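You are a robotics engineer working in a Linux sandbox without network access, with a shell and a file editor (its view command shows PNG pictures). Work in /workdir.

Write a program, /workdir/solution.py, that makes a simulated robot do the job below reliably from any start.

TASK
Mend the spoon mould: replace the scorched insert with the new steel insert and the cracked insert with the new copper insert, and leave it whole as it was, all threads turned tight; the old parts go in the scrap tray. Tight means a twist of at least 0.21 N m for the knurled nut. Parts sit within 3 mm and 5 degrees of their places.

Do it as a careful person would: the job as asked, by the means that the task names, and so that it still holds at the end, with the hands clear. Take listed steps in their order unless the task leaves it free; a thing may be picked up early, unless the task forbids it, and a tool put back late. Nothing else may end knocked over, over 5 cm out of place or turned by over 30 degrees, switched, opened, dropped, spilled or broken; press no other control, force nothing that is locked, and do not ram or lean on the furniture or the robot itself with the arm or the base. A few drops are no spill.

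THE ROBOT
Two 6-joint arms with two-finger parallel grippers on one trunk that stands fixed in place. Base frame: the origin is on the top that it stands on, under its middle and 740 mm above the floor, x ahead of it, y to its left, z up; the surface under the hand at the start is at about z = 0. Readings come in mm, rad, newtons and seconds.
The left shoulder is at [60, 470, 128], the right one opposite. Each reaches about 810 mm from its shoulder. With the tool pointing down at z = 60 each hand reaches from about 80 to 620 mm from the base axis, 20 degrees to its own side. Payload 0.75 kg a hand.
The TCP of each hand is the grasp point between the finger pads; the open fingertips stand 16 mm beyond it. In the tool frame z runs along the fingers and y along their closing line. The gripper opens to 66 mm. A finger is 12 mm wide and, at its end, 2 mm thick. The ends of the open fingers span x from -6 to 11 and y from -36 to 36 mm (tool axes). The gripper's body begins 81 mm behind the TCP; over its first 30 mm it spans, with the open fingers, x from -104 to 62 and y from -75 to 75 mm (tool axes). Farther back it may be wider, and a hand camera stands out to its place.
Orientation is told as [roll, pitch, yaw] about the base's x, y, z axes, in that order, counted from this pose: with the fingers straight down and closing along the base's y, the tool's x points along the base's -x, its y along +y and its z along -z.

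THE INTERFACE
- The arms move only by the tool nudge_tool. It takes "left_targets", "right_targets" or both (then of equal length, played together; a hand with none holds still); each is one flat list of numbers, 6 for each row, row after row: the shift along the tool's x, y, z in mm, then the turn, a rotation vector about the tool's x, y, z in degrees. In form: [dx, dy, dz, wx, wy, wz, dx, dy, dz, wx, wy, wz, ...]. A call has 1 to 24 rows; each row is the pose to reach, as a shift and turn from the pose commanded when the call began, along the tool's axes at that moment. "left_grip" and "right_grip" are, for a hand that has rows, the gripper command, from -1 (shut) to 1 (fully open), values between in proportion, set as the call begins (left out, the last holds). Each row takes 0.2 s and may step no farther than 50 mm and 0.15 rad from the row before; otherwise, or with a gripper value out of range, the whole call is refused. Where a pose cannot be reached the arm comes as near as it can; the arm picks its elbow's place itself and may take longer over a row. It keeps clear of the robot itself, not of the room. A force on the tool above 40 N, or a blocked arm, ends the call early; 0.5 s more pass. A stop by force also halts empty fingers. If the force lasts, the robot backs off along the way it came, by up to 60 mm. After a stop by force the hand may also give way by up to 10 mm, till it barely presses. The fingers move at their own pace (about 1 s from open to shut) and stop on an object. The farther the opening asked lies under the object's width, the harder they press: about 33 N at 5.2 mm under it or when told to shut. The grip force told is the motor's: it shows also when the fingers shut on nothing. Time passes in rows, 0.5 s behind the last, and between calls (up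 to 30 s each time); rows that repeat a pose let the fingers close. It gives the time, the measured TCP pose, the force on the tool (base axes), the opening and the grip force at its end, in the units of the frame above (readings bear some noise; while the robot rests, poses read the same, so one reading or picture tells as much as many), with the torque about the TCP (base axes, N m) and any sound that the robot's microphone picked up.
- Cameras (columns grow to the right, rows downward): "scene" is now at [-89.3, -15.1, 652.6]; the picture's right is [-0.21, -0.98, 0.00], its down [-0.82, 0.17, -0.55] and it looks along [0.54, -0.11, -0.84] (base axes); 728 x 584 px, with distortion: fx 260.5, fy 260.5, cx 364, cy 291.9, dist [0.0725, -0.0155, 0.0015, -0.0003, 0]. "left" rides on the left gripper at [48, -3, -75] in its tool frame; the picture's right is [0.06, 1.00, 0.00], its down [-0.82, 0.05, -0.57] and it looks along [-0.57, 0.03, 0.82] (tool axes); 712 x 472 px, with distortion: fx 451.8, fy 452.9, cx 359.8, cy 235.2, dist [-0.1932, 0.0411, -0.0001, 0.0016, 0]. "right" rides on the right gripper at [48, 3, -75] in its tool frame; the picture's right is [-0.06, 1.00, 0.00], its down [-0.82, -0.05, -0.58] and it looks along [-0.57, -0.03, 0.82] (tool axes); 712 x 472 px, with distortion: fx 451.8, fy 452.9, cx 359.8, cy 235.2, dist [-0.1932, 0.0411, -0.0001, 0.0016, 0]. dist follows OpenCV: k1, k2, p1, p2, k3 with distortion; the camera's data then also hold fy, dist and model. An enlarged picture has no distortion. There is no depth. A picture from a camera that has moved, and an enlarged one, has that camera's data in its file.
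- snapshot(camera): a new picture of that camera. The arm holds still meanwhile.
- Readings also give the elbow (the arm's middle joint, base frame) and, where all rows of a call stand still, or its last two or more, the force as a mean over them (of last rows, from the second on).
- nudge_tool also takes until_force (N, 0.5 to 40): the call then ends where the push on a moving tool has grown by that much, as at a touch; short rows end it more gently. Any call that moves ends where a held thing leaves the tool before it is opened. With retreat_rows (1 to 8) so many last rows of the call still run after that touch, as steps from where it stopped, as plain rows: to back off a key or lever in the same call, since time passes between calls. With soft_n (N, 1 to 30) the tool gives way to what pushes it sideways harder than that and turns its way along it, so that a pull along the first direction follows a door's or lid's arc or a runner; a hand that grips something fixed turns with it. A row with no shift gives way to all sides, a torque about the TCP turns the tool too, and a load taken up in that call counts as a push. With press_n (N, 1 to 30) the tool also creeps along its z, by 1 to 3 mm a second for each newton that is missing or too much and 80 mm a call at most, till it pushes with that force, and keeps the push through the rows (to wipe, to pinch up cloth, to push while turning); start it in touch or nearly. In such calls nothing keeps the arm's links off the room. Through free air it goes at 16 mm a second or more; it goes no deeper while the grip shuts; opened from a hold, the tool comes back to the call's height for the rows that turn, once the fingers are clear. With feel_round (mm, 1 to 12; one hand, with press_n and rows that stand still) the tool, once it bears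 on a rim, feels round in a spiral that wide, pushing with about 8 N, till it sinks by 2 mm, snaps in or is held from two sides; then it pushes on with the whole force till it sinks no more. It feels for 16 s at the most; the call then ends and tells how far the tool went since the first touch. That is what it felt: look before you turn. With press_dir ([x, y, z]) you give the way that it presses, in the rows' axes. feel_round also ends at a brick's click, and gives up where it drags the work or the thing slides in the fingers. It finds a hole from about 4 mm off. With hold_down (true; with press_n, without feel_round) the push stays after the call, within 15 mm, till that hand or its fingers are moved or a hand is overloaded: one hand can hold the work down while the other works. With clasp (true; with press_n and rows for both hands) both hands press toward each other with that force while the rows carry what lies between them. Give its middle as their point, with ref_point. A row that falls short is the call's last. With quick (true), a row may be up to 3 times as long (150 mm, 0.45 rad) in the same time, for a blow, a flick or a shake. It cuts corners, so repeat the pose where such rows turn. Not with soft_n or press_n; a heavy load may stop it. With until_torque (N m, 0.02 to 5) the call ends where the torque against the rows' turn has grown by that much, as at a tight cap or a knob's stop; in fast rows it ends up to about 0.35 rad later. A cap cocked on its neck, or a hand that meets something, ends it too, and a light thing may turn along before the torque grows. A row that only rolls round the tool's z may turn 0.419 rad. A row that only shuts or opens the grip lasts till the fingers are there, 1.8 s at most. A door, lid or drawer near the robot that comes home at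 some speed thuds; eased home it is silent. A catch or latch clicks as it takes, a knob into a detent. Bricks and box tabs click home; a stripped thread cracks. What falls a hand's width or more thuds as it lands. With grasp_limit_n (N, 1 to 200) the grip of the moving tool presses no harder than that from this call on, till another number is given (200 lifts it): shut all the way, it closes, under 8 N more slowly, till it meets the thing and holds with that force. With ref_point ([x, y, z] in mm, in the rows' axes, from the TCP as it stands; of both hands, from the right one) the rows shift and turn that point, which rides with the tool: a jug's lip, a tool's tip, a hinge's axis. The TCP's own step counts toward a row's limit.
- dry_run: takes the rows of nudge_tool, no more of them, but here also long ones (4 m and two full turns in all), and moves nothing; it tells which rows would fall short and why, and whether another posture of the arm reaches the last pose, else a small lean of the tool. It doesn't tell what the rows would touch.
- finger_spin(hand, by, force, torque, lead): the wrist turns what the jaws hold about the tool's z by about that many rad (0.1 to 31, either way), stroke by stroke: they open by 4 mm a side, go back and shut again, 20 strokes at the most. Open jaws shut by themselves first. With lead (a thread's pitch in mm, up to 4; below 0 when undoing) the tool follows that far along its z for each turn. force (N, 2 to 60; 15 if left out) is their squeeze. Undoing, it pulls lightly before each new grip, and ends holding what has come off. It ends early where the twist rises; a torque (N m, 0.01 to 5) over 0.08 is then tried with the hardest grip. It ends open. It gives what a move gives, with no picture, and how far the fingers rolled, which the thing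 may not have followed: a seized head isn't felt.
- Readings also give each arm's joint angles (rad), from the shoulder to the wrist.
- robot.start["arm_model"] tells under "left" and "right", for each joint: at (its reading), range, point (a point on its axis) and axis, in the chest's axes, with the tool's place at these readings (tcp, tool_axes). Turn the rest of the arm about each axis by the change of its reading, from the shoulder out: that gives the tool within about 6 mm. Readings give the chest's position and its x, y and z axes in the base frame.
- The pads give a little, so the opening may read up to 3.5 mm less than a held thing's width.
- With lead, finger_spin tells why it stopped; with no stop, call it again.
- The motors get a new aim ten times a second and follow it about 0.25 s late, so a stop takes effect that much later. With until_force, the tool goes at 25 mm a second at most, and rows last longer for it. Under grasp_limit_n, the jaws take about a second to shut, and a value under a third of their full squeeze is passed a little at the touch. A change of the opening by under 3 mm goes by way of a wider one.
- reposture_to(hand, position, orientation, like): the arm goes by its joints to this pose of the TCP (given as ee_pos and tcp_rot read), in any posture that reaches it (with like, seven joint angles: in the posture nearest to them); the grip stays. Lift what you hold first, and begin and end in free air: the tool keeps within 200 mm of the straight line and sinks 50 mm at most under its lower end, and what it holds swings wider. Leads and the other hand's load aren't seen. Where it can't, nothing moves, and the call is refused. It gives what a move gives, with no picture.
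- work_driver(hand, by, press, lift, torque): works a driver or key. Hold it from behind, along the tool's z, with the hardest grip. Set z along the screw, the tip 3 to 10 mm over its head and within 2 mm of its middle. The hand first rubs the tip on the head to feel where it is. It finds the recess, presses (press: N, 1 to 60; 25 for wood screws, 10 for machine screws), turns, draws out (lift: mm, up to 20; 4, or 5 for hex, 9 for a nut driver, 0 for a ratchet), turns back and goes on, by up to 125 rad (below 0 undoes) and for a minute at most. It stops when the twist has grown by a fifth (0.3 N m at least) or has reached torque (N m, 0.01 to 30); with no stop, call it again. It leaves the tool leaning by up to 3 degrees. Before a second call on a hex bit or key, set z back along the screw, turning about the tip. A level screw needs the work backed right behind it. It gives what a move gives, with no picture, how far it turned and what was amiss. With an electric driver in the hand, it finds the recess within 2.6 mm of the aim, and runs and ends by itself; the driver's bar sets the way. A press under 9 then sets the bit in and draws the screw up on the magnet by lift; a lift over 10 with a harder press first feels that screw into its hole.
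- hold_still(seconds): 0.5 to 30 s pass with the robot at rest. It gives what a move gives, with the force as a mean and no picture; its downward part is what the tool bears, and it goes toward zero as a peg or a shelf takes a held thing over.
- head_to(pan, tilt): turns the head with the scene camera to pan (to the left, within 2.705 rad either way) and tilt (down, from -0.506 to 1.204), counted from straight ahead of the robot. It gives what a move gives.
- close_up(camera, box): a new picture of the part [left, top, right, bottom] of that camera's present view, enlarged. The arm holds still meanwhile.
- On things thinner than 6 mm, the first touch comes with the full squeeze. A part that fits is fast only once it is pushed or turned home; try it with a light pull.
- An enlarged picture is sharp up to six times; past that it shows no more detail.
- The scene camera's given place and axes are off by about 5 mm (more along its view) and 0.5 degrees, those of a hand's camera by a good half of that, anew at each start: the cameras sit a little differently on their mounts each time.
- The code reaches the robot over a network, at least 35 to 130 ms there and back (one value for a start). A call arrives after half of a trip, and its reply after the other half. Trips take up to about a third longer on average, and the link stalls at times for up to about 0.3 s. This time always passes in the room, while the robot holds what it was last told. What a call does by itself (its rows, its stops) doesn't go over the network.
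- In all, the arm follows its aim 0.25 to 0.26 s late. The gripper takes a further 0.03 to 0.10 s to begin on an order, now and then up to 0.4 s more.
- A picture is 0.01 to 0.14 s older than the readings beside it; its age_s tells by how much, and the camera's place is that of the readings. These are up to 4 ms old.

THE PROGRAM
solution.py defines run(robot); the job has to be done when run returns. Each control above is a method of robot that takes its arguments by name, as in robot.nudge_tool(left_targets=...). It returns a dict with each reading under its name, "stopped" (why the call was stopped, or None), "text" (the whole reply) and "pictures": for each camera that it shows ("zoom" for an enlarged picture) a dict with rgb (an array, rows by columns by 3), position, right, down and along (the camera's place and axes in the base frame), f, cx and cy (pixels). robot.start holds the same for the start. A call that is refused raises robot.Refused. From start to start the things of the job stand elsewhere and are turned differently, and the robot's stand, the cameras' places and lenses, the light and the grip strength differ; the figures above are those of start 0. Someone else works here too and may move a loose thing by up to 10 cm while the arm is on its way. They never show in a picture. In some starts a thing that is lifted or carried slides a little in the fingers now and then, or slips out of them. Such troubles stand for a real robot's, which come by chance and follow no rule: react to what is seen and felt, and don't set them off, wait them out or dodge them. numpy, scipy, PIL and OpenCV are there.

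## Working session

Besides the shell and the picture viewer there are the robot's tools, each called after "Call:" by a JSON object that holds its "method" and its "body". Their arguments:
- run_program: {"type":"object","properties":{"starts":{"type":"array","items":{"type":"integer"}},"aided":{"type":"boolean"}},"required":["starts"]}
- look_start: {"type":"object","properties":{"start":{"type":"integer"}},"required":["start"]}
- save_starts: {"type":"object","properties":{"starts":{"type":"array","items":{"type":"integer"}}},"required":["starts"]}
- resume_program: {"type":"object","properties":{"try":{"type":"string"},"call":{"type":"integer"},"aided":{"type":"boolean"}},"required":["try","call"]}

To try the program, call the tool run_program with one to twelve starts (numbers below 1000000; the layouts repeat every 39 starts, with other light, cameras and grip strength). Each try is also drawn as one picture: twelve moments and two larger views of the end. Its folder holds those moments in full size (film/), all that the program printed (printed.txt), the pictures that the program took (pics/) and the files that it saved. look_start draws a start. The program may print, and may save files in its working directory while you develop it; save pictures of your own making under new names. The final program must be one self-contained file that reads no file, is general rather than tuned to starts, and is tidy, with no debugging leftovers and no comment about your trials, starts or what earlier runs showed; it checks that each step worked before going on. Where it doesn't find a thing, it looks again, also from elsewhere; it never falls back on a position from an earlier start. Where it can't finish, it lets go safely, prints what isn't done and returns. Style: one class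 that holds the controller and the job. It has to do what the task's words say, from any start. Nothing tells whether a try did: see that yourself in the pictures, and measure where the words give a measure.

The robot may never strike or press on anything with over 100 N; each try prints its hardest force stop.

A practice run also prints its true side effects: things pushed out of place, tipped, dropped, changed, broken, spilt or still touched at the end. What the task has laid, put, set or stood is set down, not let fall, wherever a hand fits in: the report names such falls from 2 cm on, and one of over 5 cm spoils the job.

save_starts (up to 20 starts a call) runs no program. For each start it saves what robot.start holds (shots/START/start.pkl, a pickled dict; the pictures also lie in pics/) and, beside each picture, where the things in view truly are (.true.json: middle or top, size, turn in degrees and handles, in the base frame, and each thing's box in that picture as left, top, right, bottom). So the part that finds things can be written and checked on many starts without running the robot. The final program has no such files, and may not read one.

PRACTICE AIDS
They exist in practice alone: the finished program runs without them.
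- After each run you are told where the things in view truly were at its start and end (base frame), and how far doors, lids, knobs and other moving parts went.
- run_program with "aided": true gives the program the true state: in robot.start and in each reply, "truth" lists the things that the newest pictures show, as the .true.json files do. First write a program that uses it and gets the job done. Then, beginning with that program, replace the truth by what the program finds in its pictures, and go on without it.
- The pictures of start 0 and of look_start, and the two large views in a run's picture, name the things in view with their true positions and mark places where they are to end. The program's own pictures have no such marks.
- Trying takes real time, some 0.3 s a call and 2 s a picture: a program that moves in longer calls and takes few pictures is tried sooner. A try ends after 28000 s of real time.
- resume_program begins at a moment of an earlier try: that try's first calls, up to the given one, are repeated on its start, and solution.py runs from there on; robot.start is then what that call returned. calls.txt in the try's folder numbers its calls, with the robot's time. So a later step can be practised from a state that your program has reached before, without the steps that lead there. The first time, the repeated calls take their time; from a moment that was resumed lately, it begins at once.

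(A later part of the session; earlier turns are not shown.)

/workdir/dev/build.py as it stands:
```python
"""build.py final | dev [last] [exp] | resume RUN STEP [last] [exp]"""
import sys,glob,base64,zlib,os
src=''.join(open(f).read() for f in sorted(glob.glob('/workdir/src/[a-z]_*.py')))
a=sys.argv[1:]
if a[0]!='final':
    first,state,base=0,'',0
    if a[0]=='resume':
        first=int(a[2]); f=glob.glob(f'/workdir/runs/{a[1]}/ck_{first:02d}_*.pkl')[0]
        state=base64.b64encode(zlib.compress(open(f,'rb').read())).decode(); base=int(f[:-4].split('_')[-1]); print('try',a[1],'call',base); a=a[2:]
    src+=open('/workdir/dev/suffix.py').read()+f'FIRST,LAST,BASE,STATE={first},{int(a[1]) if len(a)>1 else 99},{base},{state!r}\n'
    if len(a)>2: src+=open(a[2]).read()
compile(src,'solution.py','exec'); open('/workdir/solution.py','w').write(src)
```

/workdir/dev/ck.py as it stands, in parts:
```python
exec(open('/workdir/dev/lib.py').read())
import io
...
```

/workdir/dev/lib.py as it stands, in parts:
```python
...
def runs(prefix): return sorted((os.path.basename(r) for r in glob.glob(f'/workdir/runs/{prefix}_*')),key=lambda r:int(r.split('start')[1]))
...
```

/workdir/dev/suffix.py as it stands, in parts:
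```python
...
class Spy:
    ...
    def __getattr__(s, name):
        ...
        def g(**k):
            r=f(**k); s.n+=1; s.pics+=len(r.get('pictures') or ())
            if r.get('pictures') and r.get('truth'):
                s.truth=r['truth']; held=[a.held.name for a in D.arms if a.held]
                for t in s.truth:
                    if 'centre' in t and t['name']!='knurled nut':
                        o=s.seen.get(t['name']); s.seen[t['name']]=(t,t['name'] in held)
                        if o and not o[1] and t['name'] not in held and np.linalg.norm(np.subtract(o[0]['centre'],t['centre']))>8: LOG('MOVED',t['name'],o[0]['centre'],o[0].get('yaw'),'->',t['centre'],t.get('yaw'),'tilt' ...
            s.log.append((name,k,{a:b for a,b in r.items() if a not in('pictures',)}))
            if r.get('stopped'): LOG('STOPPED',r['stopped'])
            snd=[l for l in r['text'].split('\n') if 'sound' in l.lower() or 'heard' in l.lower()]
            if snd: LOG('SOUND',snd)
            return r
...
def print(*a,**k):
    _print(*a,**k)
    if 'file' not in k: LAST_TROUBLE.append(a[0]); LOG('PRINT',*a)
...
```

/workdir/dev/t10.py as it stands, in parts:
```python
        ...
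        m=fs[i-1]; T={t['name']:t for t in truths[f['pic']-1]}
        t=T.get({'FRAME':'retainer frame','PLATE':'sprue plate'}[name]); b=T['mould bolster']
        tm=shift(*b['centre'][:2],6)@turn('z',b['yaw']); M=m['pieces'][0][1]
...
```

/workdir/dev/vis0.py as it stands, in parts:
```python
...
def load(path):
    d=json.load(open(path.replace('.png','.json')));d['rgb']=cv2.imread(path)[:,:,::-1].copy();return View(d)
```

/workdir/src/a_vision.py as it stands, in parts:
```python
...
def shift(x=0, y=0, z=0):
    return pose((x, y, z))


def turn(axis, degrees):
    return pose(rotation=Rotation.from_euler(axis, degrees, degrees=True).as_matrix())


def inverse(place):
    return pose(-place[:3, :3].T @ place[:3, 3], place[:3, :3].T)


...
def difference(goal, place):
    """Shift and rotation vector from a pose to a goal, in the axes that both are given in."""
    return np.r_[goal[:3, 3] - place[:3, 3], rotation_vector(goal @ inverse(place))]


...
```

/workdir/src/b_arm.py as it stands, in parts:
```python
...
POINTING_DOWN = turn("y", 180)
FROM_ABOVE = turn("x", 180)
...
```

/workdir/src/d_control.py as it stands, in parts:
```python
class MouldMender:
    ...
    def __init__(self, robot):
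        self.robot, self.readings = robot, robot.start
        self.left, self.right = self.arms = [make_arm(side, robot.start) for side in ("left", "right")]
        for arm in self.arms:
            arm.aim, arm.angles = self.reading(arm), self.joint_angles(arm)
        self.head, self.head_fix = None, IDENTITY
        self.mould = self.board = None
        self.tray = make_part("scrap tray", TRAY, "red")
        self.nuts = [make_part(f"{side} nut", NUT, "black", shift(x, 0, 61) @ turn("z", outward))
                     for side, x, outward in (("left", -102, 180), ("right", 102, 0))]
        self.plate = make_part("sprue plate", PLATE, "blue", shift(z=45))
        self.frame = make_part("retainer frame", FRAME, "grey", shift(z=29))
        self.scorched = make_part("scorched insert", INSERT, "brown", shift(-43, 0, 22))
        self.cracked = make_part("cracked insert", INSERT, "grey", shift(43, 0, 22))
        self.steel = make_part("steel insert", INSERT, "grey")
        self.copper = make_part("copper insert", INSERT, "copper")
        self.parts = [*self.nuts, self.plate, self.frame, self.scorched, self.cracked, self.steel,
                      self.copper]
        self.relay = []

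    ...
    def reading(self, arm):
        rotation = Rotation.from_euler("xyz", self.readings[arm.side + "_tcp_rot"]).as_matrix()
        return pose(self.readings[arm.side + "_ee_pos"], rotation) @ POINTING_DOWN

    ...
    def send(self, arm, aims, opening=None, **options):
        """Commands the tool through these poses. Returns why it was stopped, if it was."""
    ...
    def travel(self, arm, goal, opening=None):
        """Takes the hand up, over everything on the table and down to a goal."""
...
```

View /workdir/runs/023_start17/film.png

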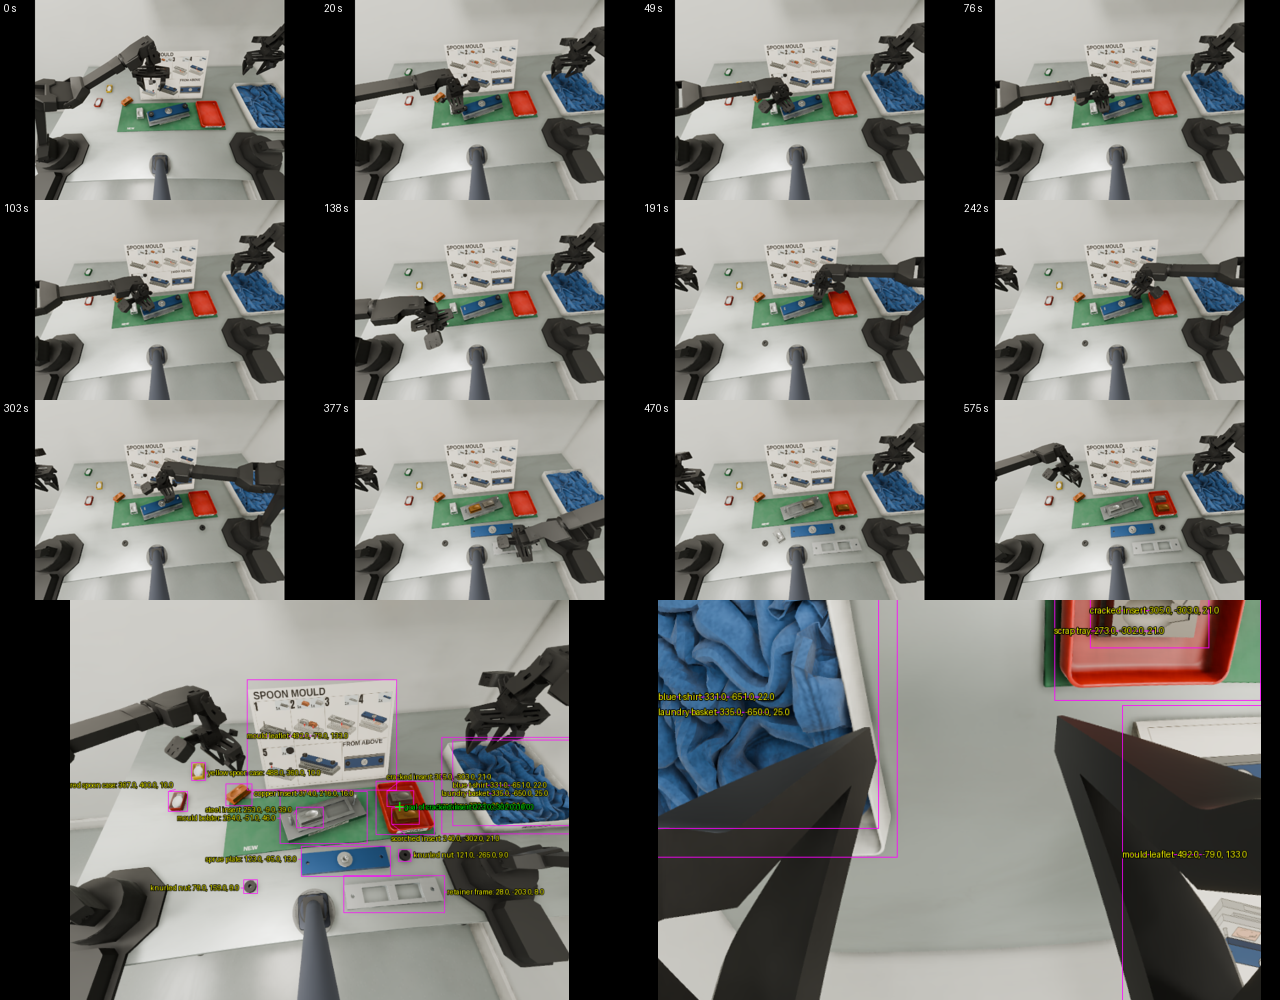

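```bash
cd /workdir; python - <<'E'
exec(open('/workdir/dev/lib.py').read())
import collections
D=collections.defaultdict(list)
for s in range(20):
    f=glob.glob(f'/workdir/shots/{s}/pics/*scene.true.json') or glob.glob(f'/workdir/shots/{s}/*scene.true.json')
    T=json.load(open(f[0])); T=T if isinstance(T,list) else T.get('things',T)
    b=[t for t in T if 'board' in t['name'] or 'mat' in t['name']]
    o=[]
    for t in T:
        c=t.get('centre') or t.get('top') or t.get('middle')
        if t['name'] in('knurled nut','sprue plate','retainer frame','scorched insert','cracked insert') or 'stud' in t['name']: continue
        o.append('%s(%d,%d,%s)'%(t['name'].replace(' spoon case','C').replace(' insert','').replace('mould ','').replace('laundry ','').replace('scrap ',''),c[0],c[1],t.get('yaw')))
        D[t['name']].append(t.get('size'))
    print(s,' '.join(x for x in o if 'shirt' not in x and 'towel' not in x))
for k,v in D.items(): print(k,len(v),v[0])
E
```

```text
0 bolster(307,-136,-80.0) steel(464,137,76.0) copper(172,106,-114.0) scrap(301,-399,-89.0) tray(301,-399,-89.0) redC(367,350,178.0) yellowC(488,310,-174.0) greenC(627,410,172.0) basket(335,-700,-90.0) leaflet(509,-171,-90.0) service board(298,-164,-89.0)
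1 bolster(294,-140,-99.0) steel(214,147,175.0) copper(255,50,-130.0) scrap(289,-359,-93.0) tray(289,-359,-93.0) redC(367,350,178.0) leaflet(544,-265,-86.0) yellowC(488,310,-174.0) greenC(627,410,172.0) service board(301,-124,-93.0) basket(335,-700,-90.0)
2 bolster(284,-46,-89.0) steel(132,20,-67.0) copper(317,275,-147.0) scrap(299,-301,-86.0) service board(281,-66,-86.0) basket(335,-650,-90.0) tray(299,-301,-86.0) leaflet(556,-152,-86.0) yellowC(488,360,-174.0) redC(367,400,178.0)
3 bolster(317,-106,-81.0) steel(194,-172,176.0) copper(300,142,50.0) scrap(324,-349,16.0) tray(324,-349,16.0) redC(367,350,178.0) leaflet(544,-249,-90.0) service board(306,-158,-91.0) yellowC(488,310,-174.0)
4 bolster(308,-42,-97.0) steel(346,193,-174.0) copper(148,-83,-23.0) scrap(249,-326,-97.0) service board(278,-92,-97.0) basket(335,-650,-90.0) tray(249,-326,-97.0) leaflet(546,-217,-94.0) redC(367,400,178.0) yellowC(488,360,-174.0)
5 bolster(300,-137,-85.0) steel(266,207,-116.0) copper(387,72,-168.0) scrap(294,-356,-89.0) tray(294,-356,-89.0) redC(367,350,178.0) yellowC(488,310,-174.0) greenC(627,410,172.0) basket(335,-700,-90.0)
6 bolster(267,-149,-90.0) steel(295,53,159.0) copper(344,149,114.0) scrap(306,-376,-89.0) tray(306,-376,-89.0) redC(367,350,178.0) leaflet(550,-245,-82.0) yellowC(488,310,-174.0) greenC(627,410,172.0) basket(335,-700,-90.0) service board(303,-141,-89.0)
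7 bolster(254,-105,-98.0) steel(385,19,-18.0) copper(368,-64,93.0) scrap(261,-362,-97.0) redC(367,400,178.0) yellowC(488,360,-174.0) tray(261,-362,-97.0) basket(335,-650,-90.0) greenC(627,460,172.0) service board(288,-129,-97.0)
8 bolster(309,-76,-77.0) steel(292,218,68.0) copper(162,-60,-4.0) scrap(324,-315,69.0) service board(307,-114,-89.0) tray(324,-315,69.0) leaflet(555,-128,-89.0) redC(367,350,178.0) yellowC(488,310,-174.0)
9 bolster(292,-84,-100.0) steel(197,169,-120.0) copper(400,169,154.0) scrap(293,-373,-91.0) tray(293,-373,-91.0) redC(367,350,178.0) yellowC(488,310,-174.0) leaflet(534,-176,-86.0) greenC(627,410,172.0) service board(299,-138,-91.0) basket(335,-700,-90.0)
10 bolster(315,-163,-96.0) steel(211,-89,110.0) copper(317,37,143.0) scrap(279,-408,-95.0) tray(279,-408,-95.0) redC(367,350,178.0) yellowC(488,310,-174.0) greenC(627,410,172.0) service board(301,-174,-95.0) basket(335,-700,-90.0) leaflet(542,-67,-90.0)
11 bolster(305,-133,-100.0) steel(222,111,24.0) copper(198,9,145.0) scrap(283,-351,-93.0) redC(367,350,178.0) yellowC(488,310,-174.0) greenC(627,410,172.0) tray(283,-351,-93.0) leaflet(540,-216,-93.0) basket(335,-700,-90.0)
12 bolster(300,-60,-92.0) steel(223,126,-175.0) copper(349,147,-173.0) scrap(283,-336,-96.0) service board(308,-103,-96.0) tray(283,-336,-96.0) leaflet(553,-171,-90.0) yellowC(488,310,-174.0) redC(367,350,178.0)
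13 bolster(296,-105,-96.0) steel(217,154,104.0) copper(396,104,58.0) scrap(304,-354,-91.0) tray(304,-354,-91.0) redC(367,350,178.0) yellowC(488,310,-174.0) service board(309,-119,-91.0) basket(335,-700,-90.0) leaflet(555,-109,-88.0) greenC(627,410,172.0)
14 bolster(318,-108,-87.0) steel(195,-28,162.0) copper(183,108,149.0) scrap(326,-392,-87.0) service board(314,-157,-87.0) tray(326,-392,-87.0) leaflet(552,-117,-88.0) redC(367,350,178.0) yellowC(488,310,-174.0)
15 bolster(324,-131,-96.0) steel(298,160,-117.0) copper(393,118,-20.0) scrap(302,-398,-91.0) tray(302,-398,-91.0) redC(367,350,178.0) service board(307,-163,-91.0) yellowC(488,310,-174.0) leaflet(558,-199,-89.0) greenC(627,410,172.0)
16 bolster(286,-79,-91.0) steel(124,-15,-31.0) copper(347,135,77.0) scrap(319,-359,-86.0) tray(319,-359,-86.0) service board(301,-125,-86.0) leaflet(557,-183,-90.0) yellowC(488,310,-174.0) redC(367,350,178.0)
17 bolster(264,-51,-75.0) steel(279,121,-171.0) copper(373,216,138.0) scrap(273,-302,-89.0) service board(268,-67,-89.0) leaflet(492,-79,-88.0) basket(335,-650,-90.0) tray(273,-302,-89.0) redC(367,400,178.0) yellowC(488,360,-174.0)
18 bolster(294,-78,-99.0) steel(128,65,-153.0) copper(329,216,178.0) scrap(273,-299,-92.0) service board(282,-65,-92.0) basket(335,-650,-90.0) tray(273,-299,-92.0) leaflet(555,-146,-80.0) yellowC(488,360,-174.0) redC(367,400,178.0)
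19 bolster(306,-72,-97.0) steel(128,-156,-6.0) copper(408,150,-147.0) scrap(304,-348,-90.0) service board(306,-113,-90.0) tray(304,-348,-90.0) leaflet(537,-144,-86.0) redC(367,350,178.0) yellowC(488,310,-174.0)
mould bolster 20 [250.0, 90.0, 79.0]
steel insert 20 [72.0, 42.0, 23.0]
copper insert 20 [72.0, 42.0, 23.0]
mould scrap 20 [124.0, 164.0]
scrap tray 20 [130.0, 170.0, 30.0]
red spoon case 20 [62.0, 36.0, 19.0]
yellow spoon case 20 [62.0, 36.0, 19.0]
green spoon case 10 [62.0, 36.0, 19.0]
blue t-shirt 13 None
laundry basket 13 [265.0, 330.0, 50.0]
mould leaflet 18 [420.0, 193.0, 265.0]
service board 18 [620.0, 190.0, 6.0]
```

```bash
cd /workdir; n=$(grep -n "did not close" runs/023_start9/log.txt | head -1 | cut -d: -f1); sed -n "$((n-6)),$((n+8))p" runs/023_start9/log.txt | cut -c1-200; cat > dev/obs.py <<'E'
import sys,re,glob,numpy as np
np.set_printoptions(suppress=True,precision=1,sign=' ')
R={}
for f in sorted(glob.glob(f'runs/{sys.argv[1]}_start*/log.txt')):
    L=open(f).read().split('\n')
    for i,l in enumerate(L):
        m=re.search(r"observe (.*?) (\d\.\d\d) \[(.*?)\] \[(.*?)\] TRUE \[(.*?)\] yaw (\S+) tilt (\d+)",l)
        if m:
            near=' settle' in L[i+1]
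            e=np.array(m.group(3).split(),float); t=np.array(m.group(5).split(),float); r=np.array(m.group(4).split(),float)
            R.setdefault((m.group(1).split()[-1],near,abs(t[1])<3 and abs(t[0])<105),[]).append([float(m.group(2)),*(e-t),np.hypot(*r[:2])])
for k,v in sorted(R.items()):
    v=np.array(v); print(k,len(v),'score pct',np.percentile(v[:,0],[0,5,25,50]).round(2).tolist(),'err mean',v[:,1:].mean(0),'sd',v[:,1:].std(0))
E
python dev/obs.py 023
```

```text
 426   609 p79  travel left [ 300.  440.  220.] miss [ 0.6  3.8 -0.4]
 428   616 p79  travel right [ 139.4   86.9   85.8] miss [-1.9 -1.4  3.9]
 429   616 p80  observe copper insert 0.77 [-136.5 -172.4   -4.2] [   0.7    1.1 -110.4] TRUE [-136.6 -175.4   -6. ] yaw -111 tilt 0
 431   618 p81  observe copper insert 0.57 [-136.6 -172.3   -4.8] [   1.     2.  -110.3] TRUE [-136.6 -175.4   -6. ] yaw -111 tilt 0
 434   621 p81  settle 3 [-2.8  1.9 -3.8] -> [-0.5  0.2  1.6] [ 0.1  0.  -0.1] sag [ -1.6 -22.4  16.1  14.4 -12.6  -2.7]
 437   625 p81  settle 2 [-1.1  0.6 -1.6] -> [ 0.2  0.4  1.5] [ 0.3 -0.4  0.1] sag [ -1.  -23.   16.6  14.2 -13.6  -2.4]
 438   626 p81 PRINT While fitting the copper insert: the fingers did not close on the copper insert.
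 438   626 p81 RECOVER ['While fitting the copper insert: the fingers did not close on the copper insert.']
 441   636 p81  travel right [ 300. -440.  220.] miss [ 4.  -3.1 -0.3]
 453   646 p91  travel right [ 139.7   91.4   86.7] miss [-1.3 -3.   2.9]
 454   646 p92  observe copper insert 0.71 [-135.3 -174.1   -3.5] [   1.1    0.3 -110.7] TRUE [-134.7 -175.    -6. ] yaw -111 tilt 0
 456   648 p93  observe copper insert 0.71 [-136.3 -174.9   -2.5] [  -0.4   -0.8 -110.5] TRUE [-134.7 -175.    -6. ] yaw -111 tilt 0
 457   649 p93  settle 1 [-1.6  3.5 10.4] -> [ 0.2  1.2  1.4] [ 0.4  0.1  0.2] sag [ -2.9 -30.7  11.5  13.2  -5.8  -3. ]
 464   656 p93  settle 6 [-1.8 -0.7 -3.2] -> [-0.8  0.1  0.6] [-0.1 -0.3  0.1] sag [ -1.5 -29.4  11.9  15.4  -9.1  -2. ]
 473   664 p93  feel True plan [  4.7   9.4  14.1] got [  4.7   8.8  13.4] F [-12 -12 -11]
('frame', False, np.False_) 25 score pct [0.57, 0.58, 0.66, 0.69] err mean [ 0.3  1.4 -0.7  0.6] sd [ 2.5  1.7  0.9  0.5]
('frame', False, np.True_) 22 score pct [0.76, 0.79, 0.86, 0.88] err mean [ 0.2 -0.1 -0.   0.1] sd [ 0.4  0.5  0.1  0.1]
('frame', True, np.False_) 12 score pct [0.56, 0.58, 0.64, 0.68] err mean [-0.   1.3 -0.4  0.6] sd [ 2.5  1.7  0.9  0.5]
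('frame', True, np.True_) 12 score pct [0.78, 0.79, 0.83, 0.84] err mean [-0.1  0.  -0.3  0.3] sd [ 0.3  0.5  0.1  0.1]
('insert', False, np.False_) 90 score pct [0.02, 0.59, 0.68, 0.73] err mean [ 1.6 -0.6  1.1  1.7] sd [ 7.1  4.1  2.   2.4]
('insert', False, np.True_) 47 score pct [0.51, 0.6, 0.66, 0.72] err mean [ 0.1  0.5  0.5  0.6] sd [ 0.4  0.5  0.2  0.2]
('insert', True, np.False_) 44 score pct [0.57, 0.62, 0.67, 0.72] err mean [ 0.8 -0.2  1.7  2.5] sd [ 1.4  2.1  2.1  3.2]
('insert', True, np.True_) 24 score pct [0.64, 0.68, 0.73, 0.78] err mean [ 0.2  0.6  0.9  0.8] sd [ 0.4  0.5  0.3  0.2]
('nut', False, np.False_) 44 score pct [0.64, 0.69, 0.77, 0.81] err mean [ 0.9 -0.1 -0.1  0.9] sd [ 1.8  1.8  0.9  0.4]
('nut', False, np.True_) 144 score pct [0.64, 0.68, 0.82, 0.87] err mean [ 0.2 -0.1  0.9  0.1] sd [ 0.5  0.9  0.6  0.1]
('nut', True, np.False_) 20 score pct [0.64, 0.72, 0.75, 0.82] err mean [ 1.2 -0.3  0.1  1. ] sd [ 1.8  2.   0.8  0.4]
('nut', True, np.True_) 74 score pct [0.67, 0.69, 0.79, 0.84] err mean [ 0.2 -0.1  0.6  0.2] sd [ 0.5  0.9  0.4  0.1]
('plate', False, np.False_) 26 score pct [0.13, 0.86, 0.87, 0.89] err mean [ 2.   3.2  0.7  0.5] sd [  3.1  13.3   1.    0.3]
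('plate', False, np.True_) 22 score pct [0.85, 0.86, 0.87, 0.88] err mean [ 0.3 -0.   0.4  0.2] sd [ 0.3  0.4  0.1  0.1]
('plate', True, np.False_) 11 score pct [0.84, 0.85, 0.87, 0.88] err mean [ 1.4  0.4  0.9  0.5] sd [ 2.8  1.6  0.8  0.4]
('plate', True, np.True_) 12 score pct [0.83, 0.83, 0.86, 0.87] err mean [ 0.3 -0.1  0.6  0.3] sd [ 0.   0.   0.1  0.1]
('tray', False, np.False_) 24 score pct [0.69, 0.74, 0.79, 0.92] err mean [ 0.1 -0.6  0.6  2.5] sd [ 2.1  2.8  2.2  1.4]
```

```bash
cd /workdir; cat > dev/e24.py <<'E'
def EXPERIMENT(s):
    arm=s.right
    def told(place):
        return dict(position=[float(v) for v in place[:3,3]], orientation=[float(v) for v in Rotation.from_matrix((place@inverse(POINTING_DOWN))[:3,:3]).as_euler('xyz')])
    def show(tag):
        d=difference(s.reading(arm),arm.aim); print(tag,'t',s.readings['clock'],'reading-aim',d[:3],np.degrees(d[3:]),s.readings['right_joint angles'],s.readings['stopped'])
    s.travel(arm,shift(250,-250,150)@turn('z',70)@FROM_ABOVE); show('travel')
    s.readings=s.robot.reposture_to(hand='right',like=s.readings['right_joint angles'],**told(arm.aim)); show('same')
    print(s.readings['text'][-300:])
    s.send(arm,[arm.aim]*2); show('hold')
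    arm.aim=arm.aim@shift(5,0,-5)@turn('z',4)
    s.readings=s.robot.reposture_to(hand='right',like=s.readings['right_joint angles'],**told(arm.aim)); show('shifted')
    s.send(arm,[arm.aim]*2); show('hold')
    s.travel(arm,shift(300,-440,220)@POINTING_DOWN); show('far')
    s.readings=s.robot.reposture_to(hand='right',like=s.readings['right_joint angles'],**told(arm.aim)); show('same')
    s.travel(arm,shift(250,-250,150)@turn('z',70)@FROM_ABOVE); show('back')
    r=s.robot.dry_run(right_targets=[0,0,0,0,0,0]); print(r['text'][:400])
E
python dev/build.py dev 99 dev/e24.py
```

```text
(no output)
```

Call:
{"method": "run_program", "body": {"starts": [0], "aided": true}}

```text
start 0: the program ran to its end; ended at 22 s after 10 calls; force stops 0; side effects: none; picture: runs/024_start0/film.png
truly, at the start (base frame, mm): mould bolster middle [307.0, -136.0, 45.0], turned -80.0 degrees; steel insert middle [464.0, 137.0, 11.0], turned 76.0 degrees; copper insert middle [172.0, 106.0, 15.0], turned -114.0 degrees; retainer frame middle [307.0, -136.0, 43.0], turned -80.0 degrees; sprue plate middle [307.0, -136.0, 63.0], turned -80.0 degrees; knurled nut middle [290.0, -35.0, 75.0], turned -80.0 degrees; knurled nut middle [324.0, -237.0, 75.0], turned -80.0 degrees; mould scrap top [301.0, -399.0, 10.0], turned -89.0 degrees; scrap tray middle [301.0, -399.0, 21.0], turned -89.0 degrees; red spoon case middle [367.0, 350.0, 10.0], turned 178.0 degrees; yellow spoon case middle [488.0, 310.0, 10.0], turned -174.0 degrees; green spoon case middle [627.0, 410.0, 10.0], turned 172.0 degrees; blue t-shirt middle [331.0, -700.0, 22.0], its own corners (two of the hem, then the upper outer ends) [[491.0, -810.0, 40.0], [221.0, -801.0, 34.0], [174.0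, -678.0, 20.0], [469.0, -654.0, 36.0]], the middle of its top edge [297.0, -576.0, 44.0], 23% lying open; laundry basket middle [335.0, -700.0, 25.0], turned -90.0 degrees; mould leaflet middle [509.0, -171.0, 133.0], turned -90.0 degrees; service board middle [298.0, -164.0, 3.0], turned -89.0 degrees
truly, at the end (base frame, mm): mould bolster middle [307.0, -136.0, 45.0], turned -80.0 degrees; steel insert middle [464.0, 137.0, 11.0], turned 76.0 degrees; copper insert middle [172.0, 106.0, 15.0], turned -114.0 degrees; retainer frame middle [307.0, -136.0, 43.0], turned -80.0 degrees; sprue plate middle [307.0, -136.0, 63.0], turned -80.0 degrees; knurled nut middle [290.0, -35.0, 75.0], turned -80.0 degrees; knurled nut middle [324.0, -237.0, 75.0], turned -80.0 degrees; mould scrap top [301.0, -399.0, 10.0], turned -89.0 degrees; service board middle [298.0, -164.0, 3.0], turned -89.0 degrees; scrap tray middle [301.0, -399.0, 21.0], turned -89.0 degrees; red spoon case middle [367.0, 350.0, 10.0], turned 178.0 degrees; mould leaflet middle [509.0, -171.0, 133.0], turned -90.0 degrees; yellow spoon case middle [488.0, 310.0, 10.0], turned -174.0 degrees; green spoon case middle [627.0, 410.0, 10.0], turned 172.0 degrees
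travel t 7.4 reading-aim [ 2.1 -1.5  2.9] [-0.2 -0.5 -0. ] [0.859, -0.176, 0.0, 2.044, -0.009, 1.29, 2.782] None
same t 8.1 reading-aim [ 0.6 -0.4  0.2] [-0.2 -0.2 -0.1] [0.862, -0.171, 0.0, 2.047, -0.003, 1.285, 2.786] None
que: [-0.11, -0.02, 0.03]
right_width: 66.0
right_grasp_force: 0.2
right_joint angles: [0.862, -0.171, 0.0, 2.047, -0.003, 1.285, 2.786]
right_elbow: [65.2, -464.0, 434.0]
chest position: [0.1, 0.0, 128.1]
chest axes: [[1.0, 0.0, 0.0], [0.0, 1.0, 0.0], [0.0, 0.0, 1.0]]
head pan, tilt: [-0.209, 0.99]
hold t 9.1 reading-aim [ 0.5 -0.4 -0.1] [-0.3 -0.1 -0.1] [0.862, -0.169, 0.0, 2.047, -0.002, 1.285, 2.786] None
shifted t 9.9 reading-aim [-1.3 -3.2 -3.8] [-0.7  0.3  0.1] [0.866, -0.161, 0.0, 2.033, -0.002, 1.299, 2.854] None
hold t 10.9 reading-aim [-1.2 -2.9 -3.6] [-0.7  0.2  0.2] [0.866, -0.161, 0.0, 2.032, -0.002, 1.3, 2.855] None
far t 16.1 reading-aim [-2.1  0.2 -3.7] [-0.2  0.5 -0. ] [0.126, -0.38, 0.0, 1.993, 0.005, 1.541, 0.124] None
same t 16.8 reading-aim [-1.9  0.2 -3.6] [-0.2  0.4 -0. ] [0.126, -0.38, 0.0, 1.991, 0.005, 1.541, 0.124] None
back t 22.0 reading-aim [-2.1 -3.  -3.5] [-0.4  0.5  0. ] [0.859, -0.187, 0.0, 2.046, 0.0, 1.281, 2.777] None
every row is in reach
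calls 10 clock 22.0 real 24
```

```bash
cd /workdir; python - <<'E'
exec(open('/workdir/dev/lib.py').read())
for run in runs('023'):
    L=pickle.load(open(f'/workdir/runs/{run}/log.pkl','rb'))['log']; F=[];G=[]
    for i,(n,k,r) in enumerate(L):
        if n!='nudge_tool': continue
        side='left' if 'left_targets' in k else 'right'
        (F if len(k[side+'_targets'])>6 else G).append(r[side+'_wrist_force'][2])
    print(run,'multi',np.sort(F)[-4:],np.sort(F)[:3],'single',np.sort(G)[-4:],np.sort(G)[:3])
E
awk '/===== 11/,/===== 12/' runs/023_start2/log.txt | grep "feel" | cut -c1-230 | sed -n 2,4p
```

```text
023_start0 multi [6.1 6.1 6.3 6.8] [-12.   -8.6  -8.3] single [20.1 20.3 21.9 23.6] [-15.3 -15.2 -14.8]
023_start1 multi [6.4 6.6 6.6 8.2] [-11.3 -11.  -10. ] single [19.6 19.6 21.8 24.6] [-15.4 -15.3 -15.3]
023_start2 multi [5.9 5.9 6.  6.2] [-13.5 -12.3 -10.1] single [17.3 21.7 22.6 25.4] [-15.3 -14.9 -14.5]
023_start3 multi [6.3 6.4 7.4 7.9] [-10.4  -8.8  -8.8] single [14.9 15.5 16.  19.7] [-15.7 -15.1 -15. ]
023_start4 multi [ 6.   6.4  6.8 10.5] [-32.1 -13.3 -13.1] single [16.4 16.7 16.7 17. ] [-15.1 -14.2 -13.9]
023_start5 multi [ 7.8  9.4 11.  11.5] [-12.  -11.2  -9.4] single [18.5 20.1 20.7 21.8] [-15.7 -15.3 -14.9]
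023_start7 multi [6.9 6.9 7.2 8.1] [-12.9 -12.7 -12.4] single [21.3 22.2 25.1 27.6] [-15.6 -15.4 -15.2]
023_start8 multi [6.8 7.  7.1 8.5] [-14.5 -11.7 -10.8] single [19.7 20.6 23.7 30.5] [-17.1 -16.4 -16.3]
023_start9 multi [ 6.   6.3  7.  11.6] [-10.   -9.5  -9.5] single [15.7 18.7 20.  20.1] [-15.6 -15.5 -15.4]
023_start10 multi [5.7 5.8 6.1 6.2] [-11.   -8.9  -8.7] single [18.9 20.  25.3 26.4] [-15.3 -15.2 -15.2]
023_start17 multi [5.1 5.2 5.5 5.6] [-8.6 -7.9 -7.9] single [16.4 17.9 20.1 21.7] [-14.7 -14.2 -13.8]
023_start19 multi [6.  6.1 6.1 6.2] [-14.5 -14.  -13.7] single [17.5 17.7 21.1 25.1] [-15.4 -14.8 -14.3]
 494   677 p95  feel True plan [ -6.  -9. -12. -15.] got [ -6.7  -7.3 -10.7 -15. ] F [-3  2 -1 -3]
 499   680 p96  feel False plan [ -4.1  -8.  -11.9 -15.7] got [-2.2 -6.1 -8.7 -9.9] F [  1   2   3  13]
 515   693 p100  feel True plan [ -6.  -9. -12. -15.] got [ -5.6  -6.9 -12.  -15.3] F [-3  2 -2 -2]
```

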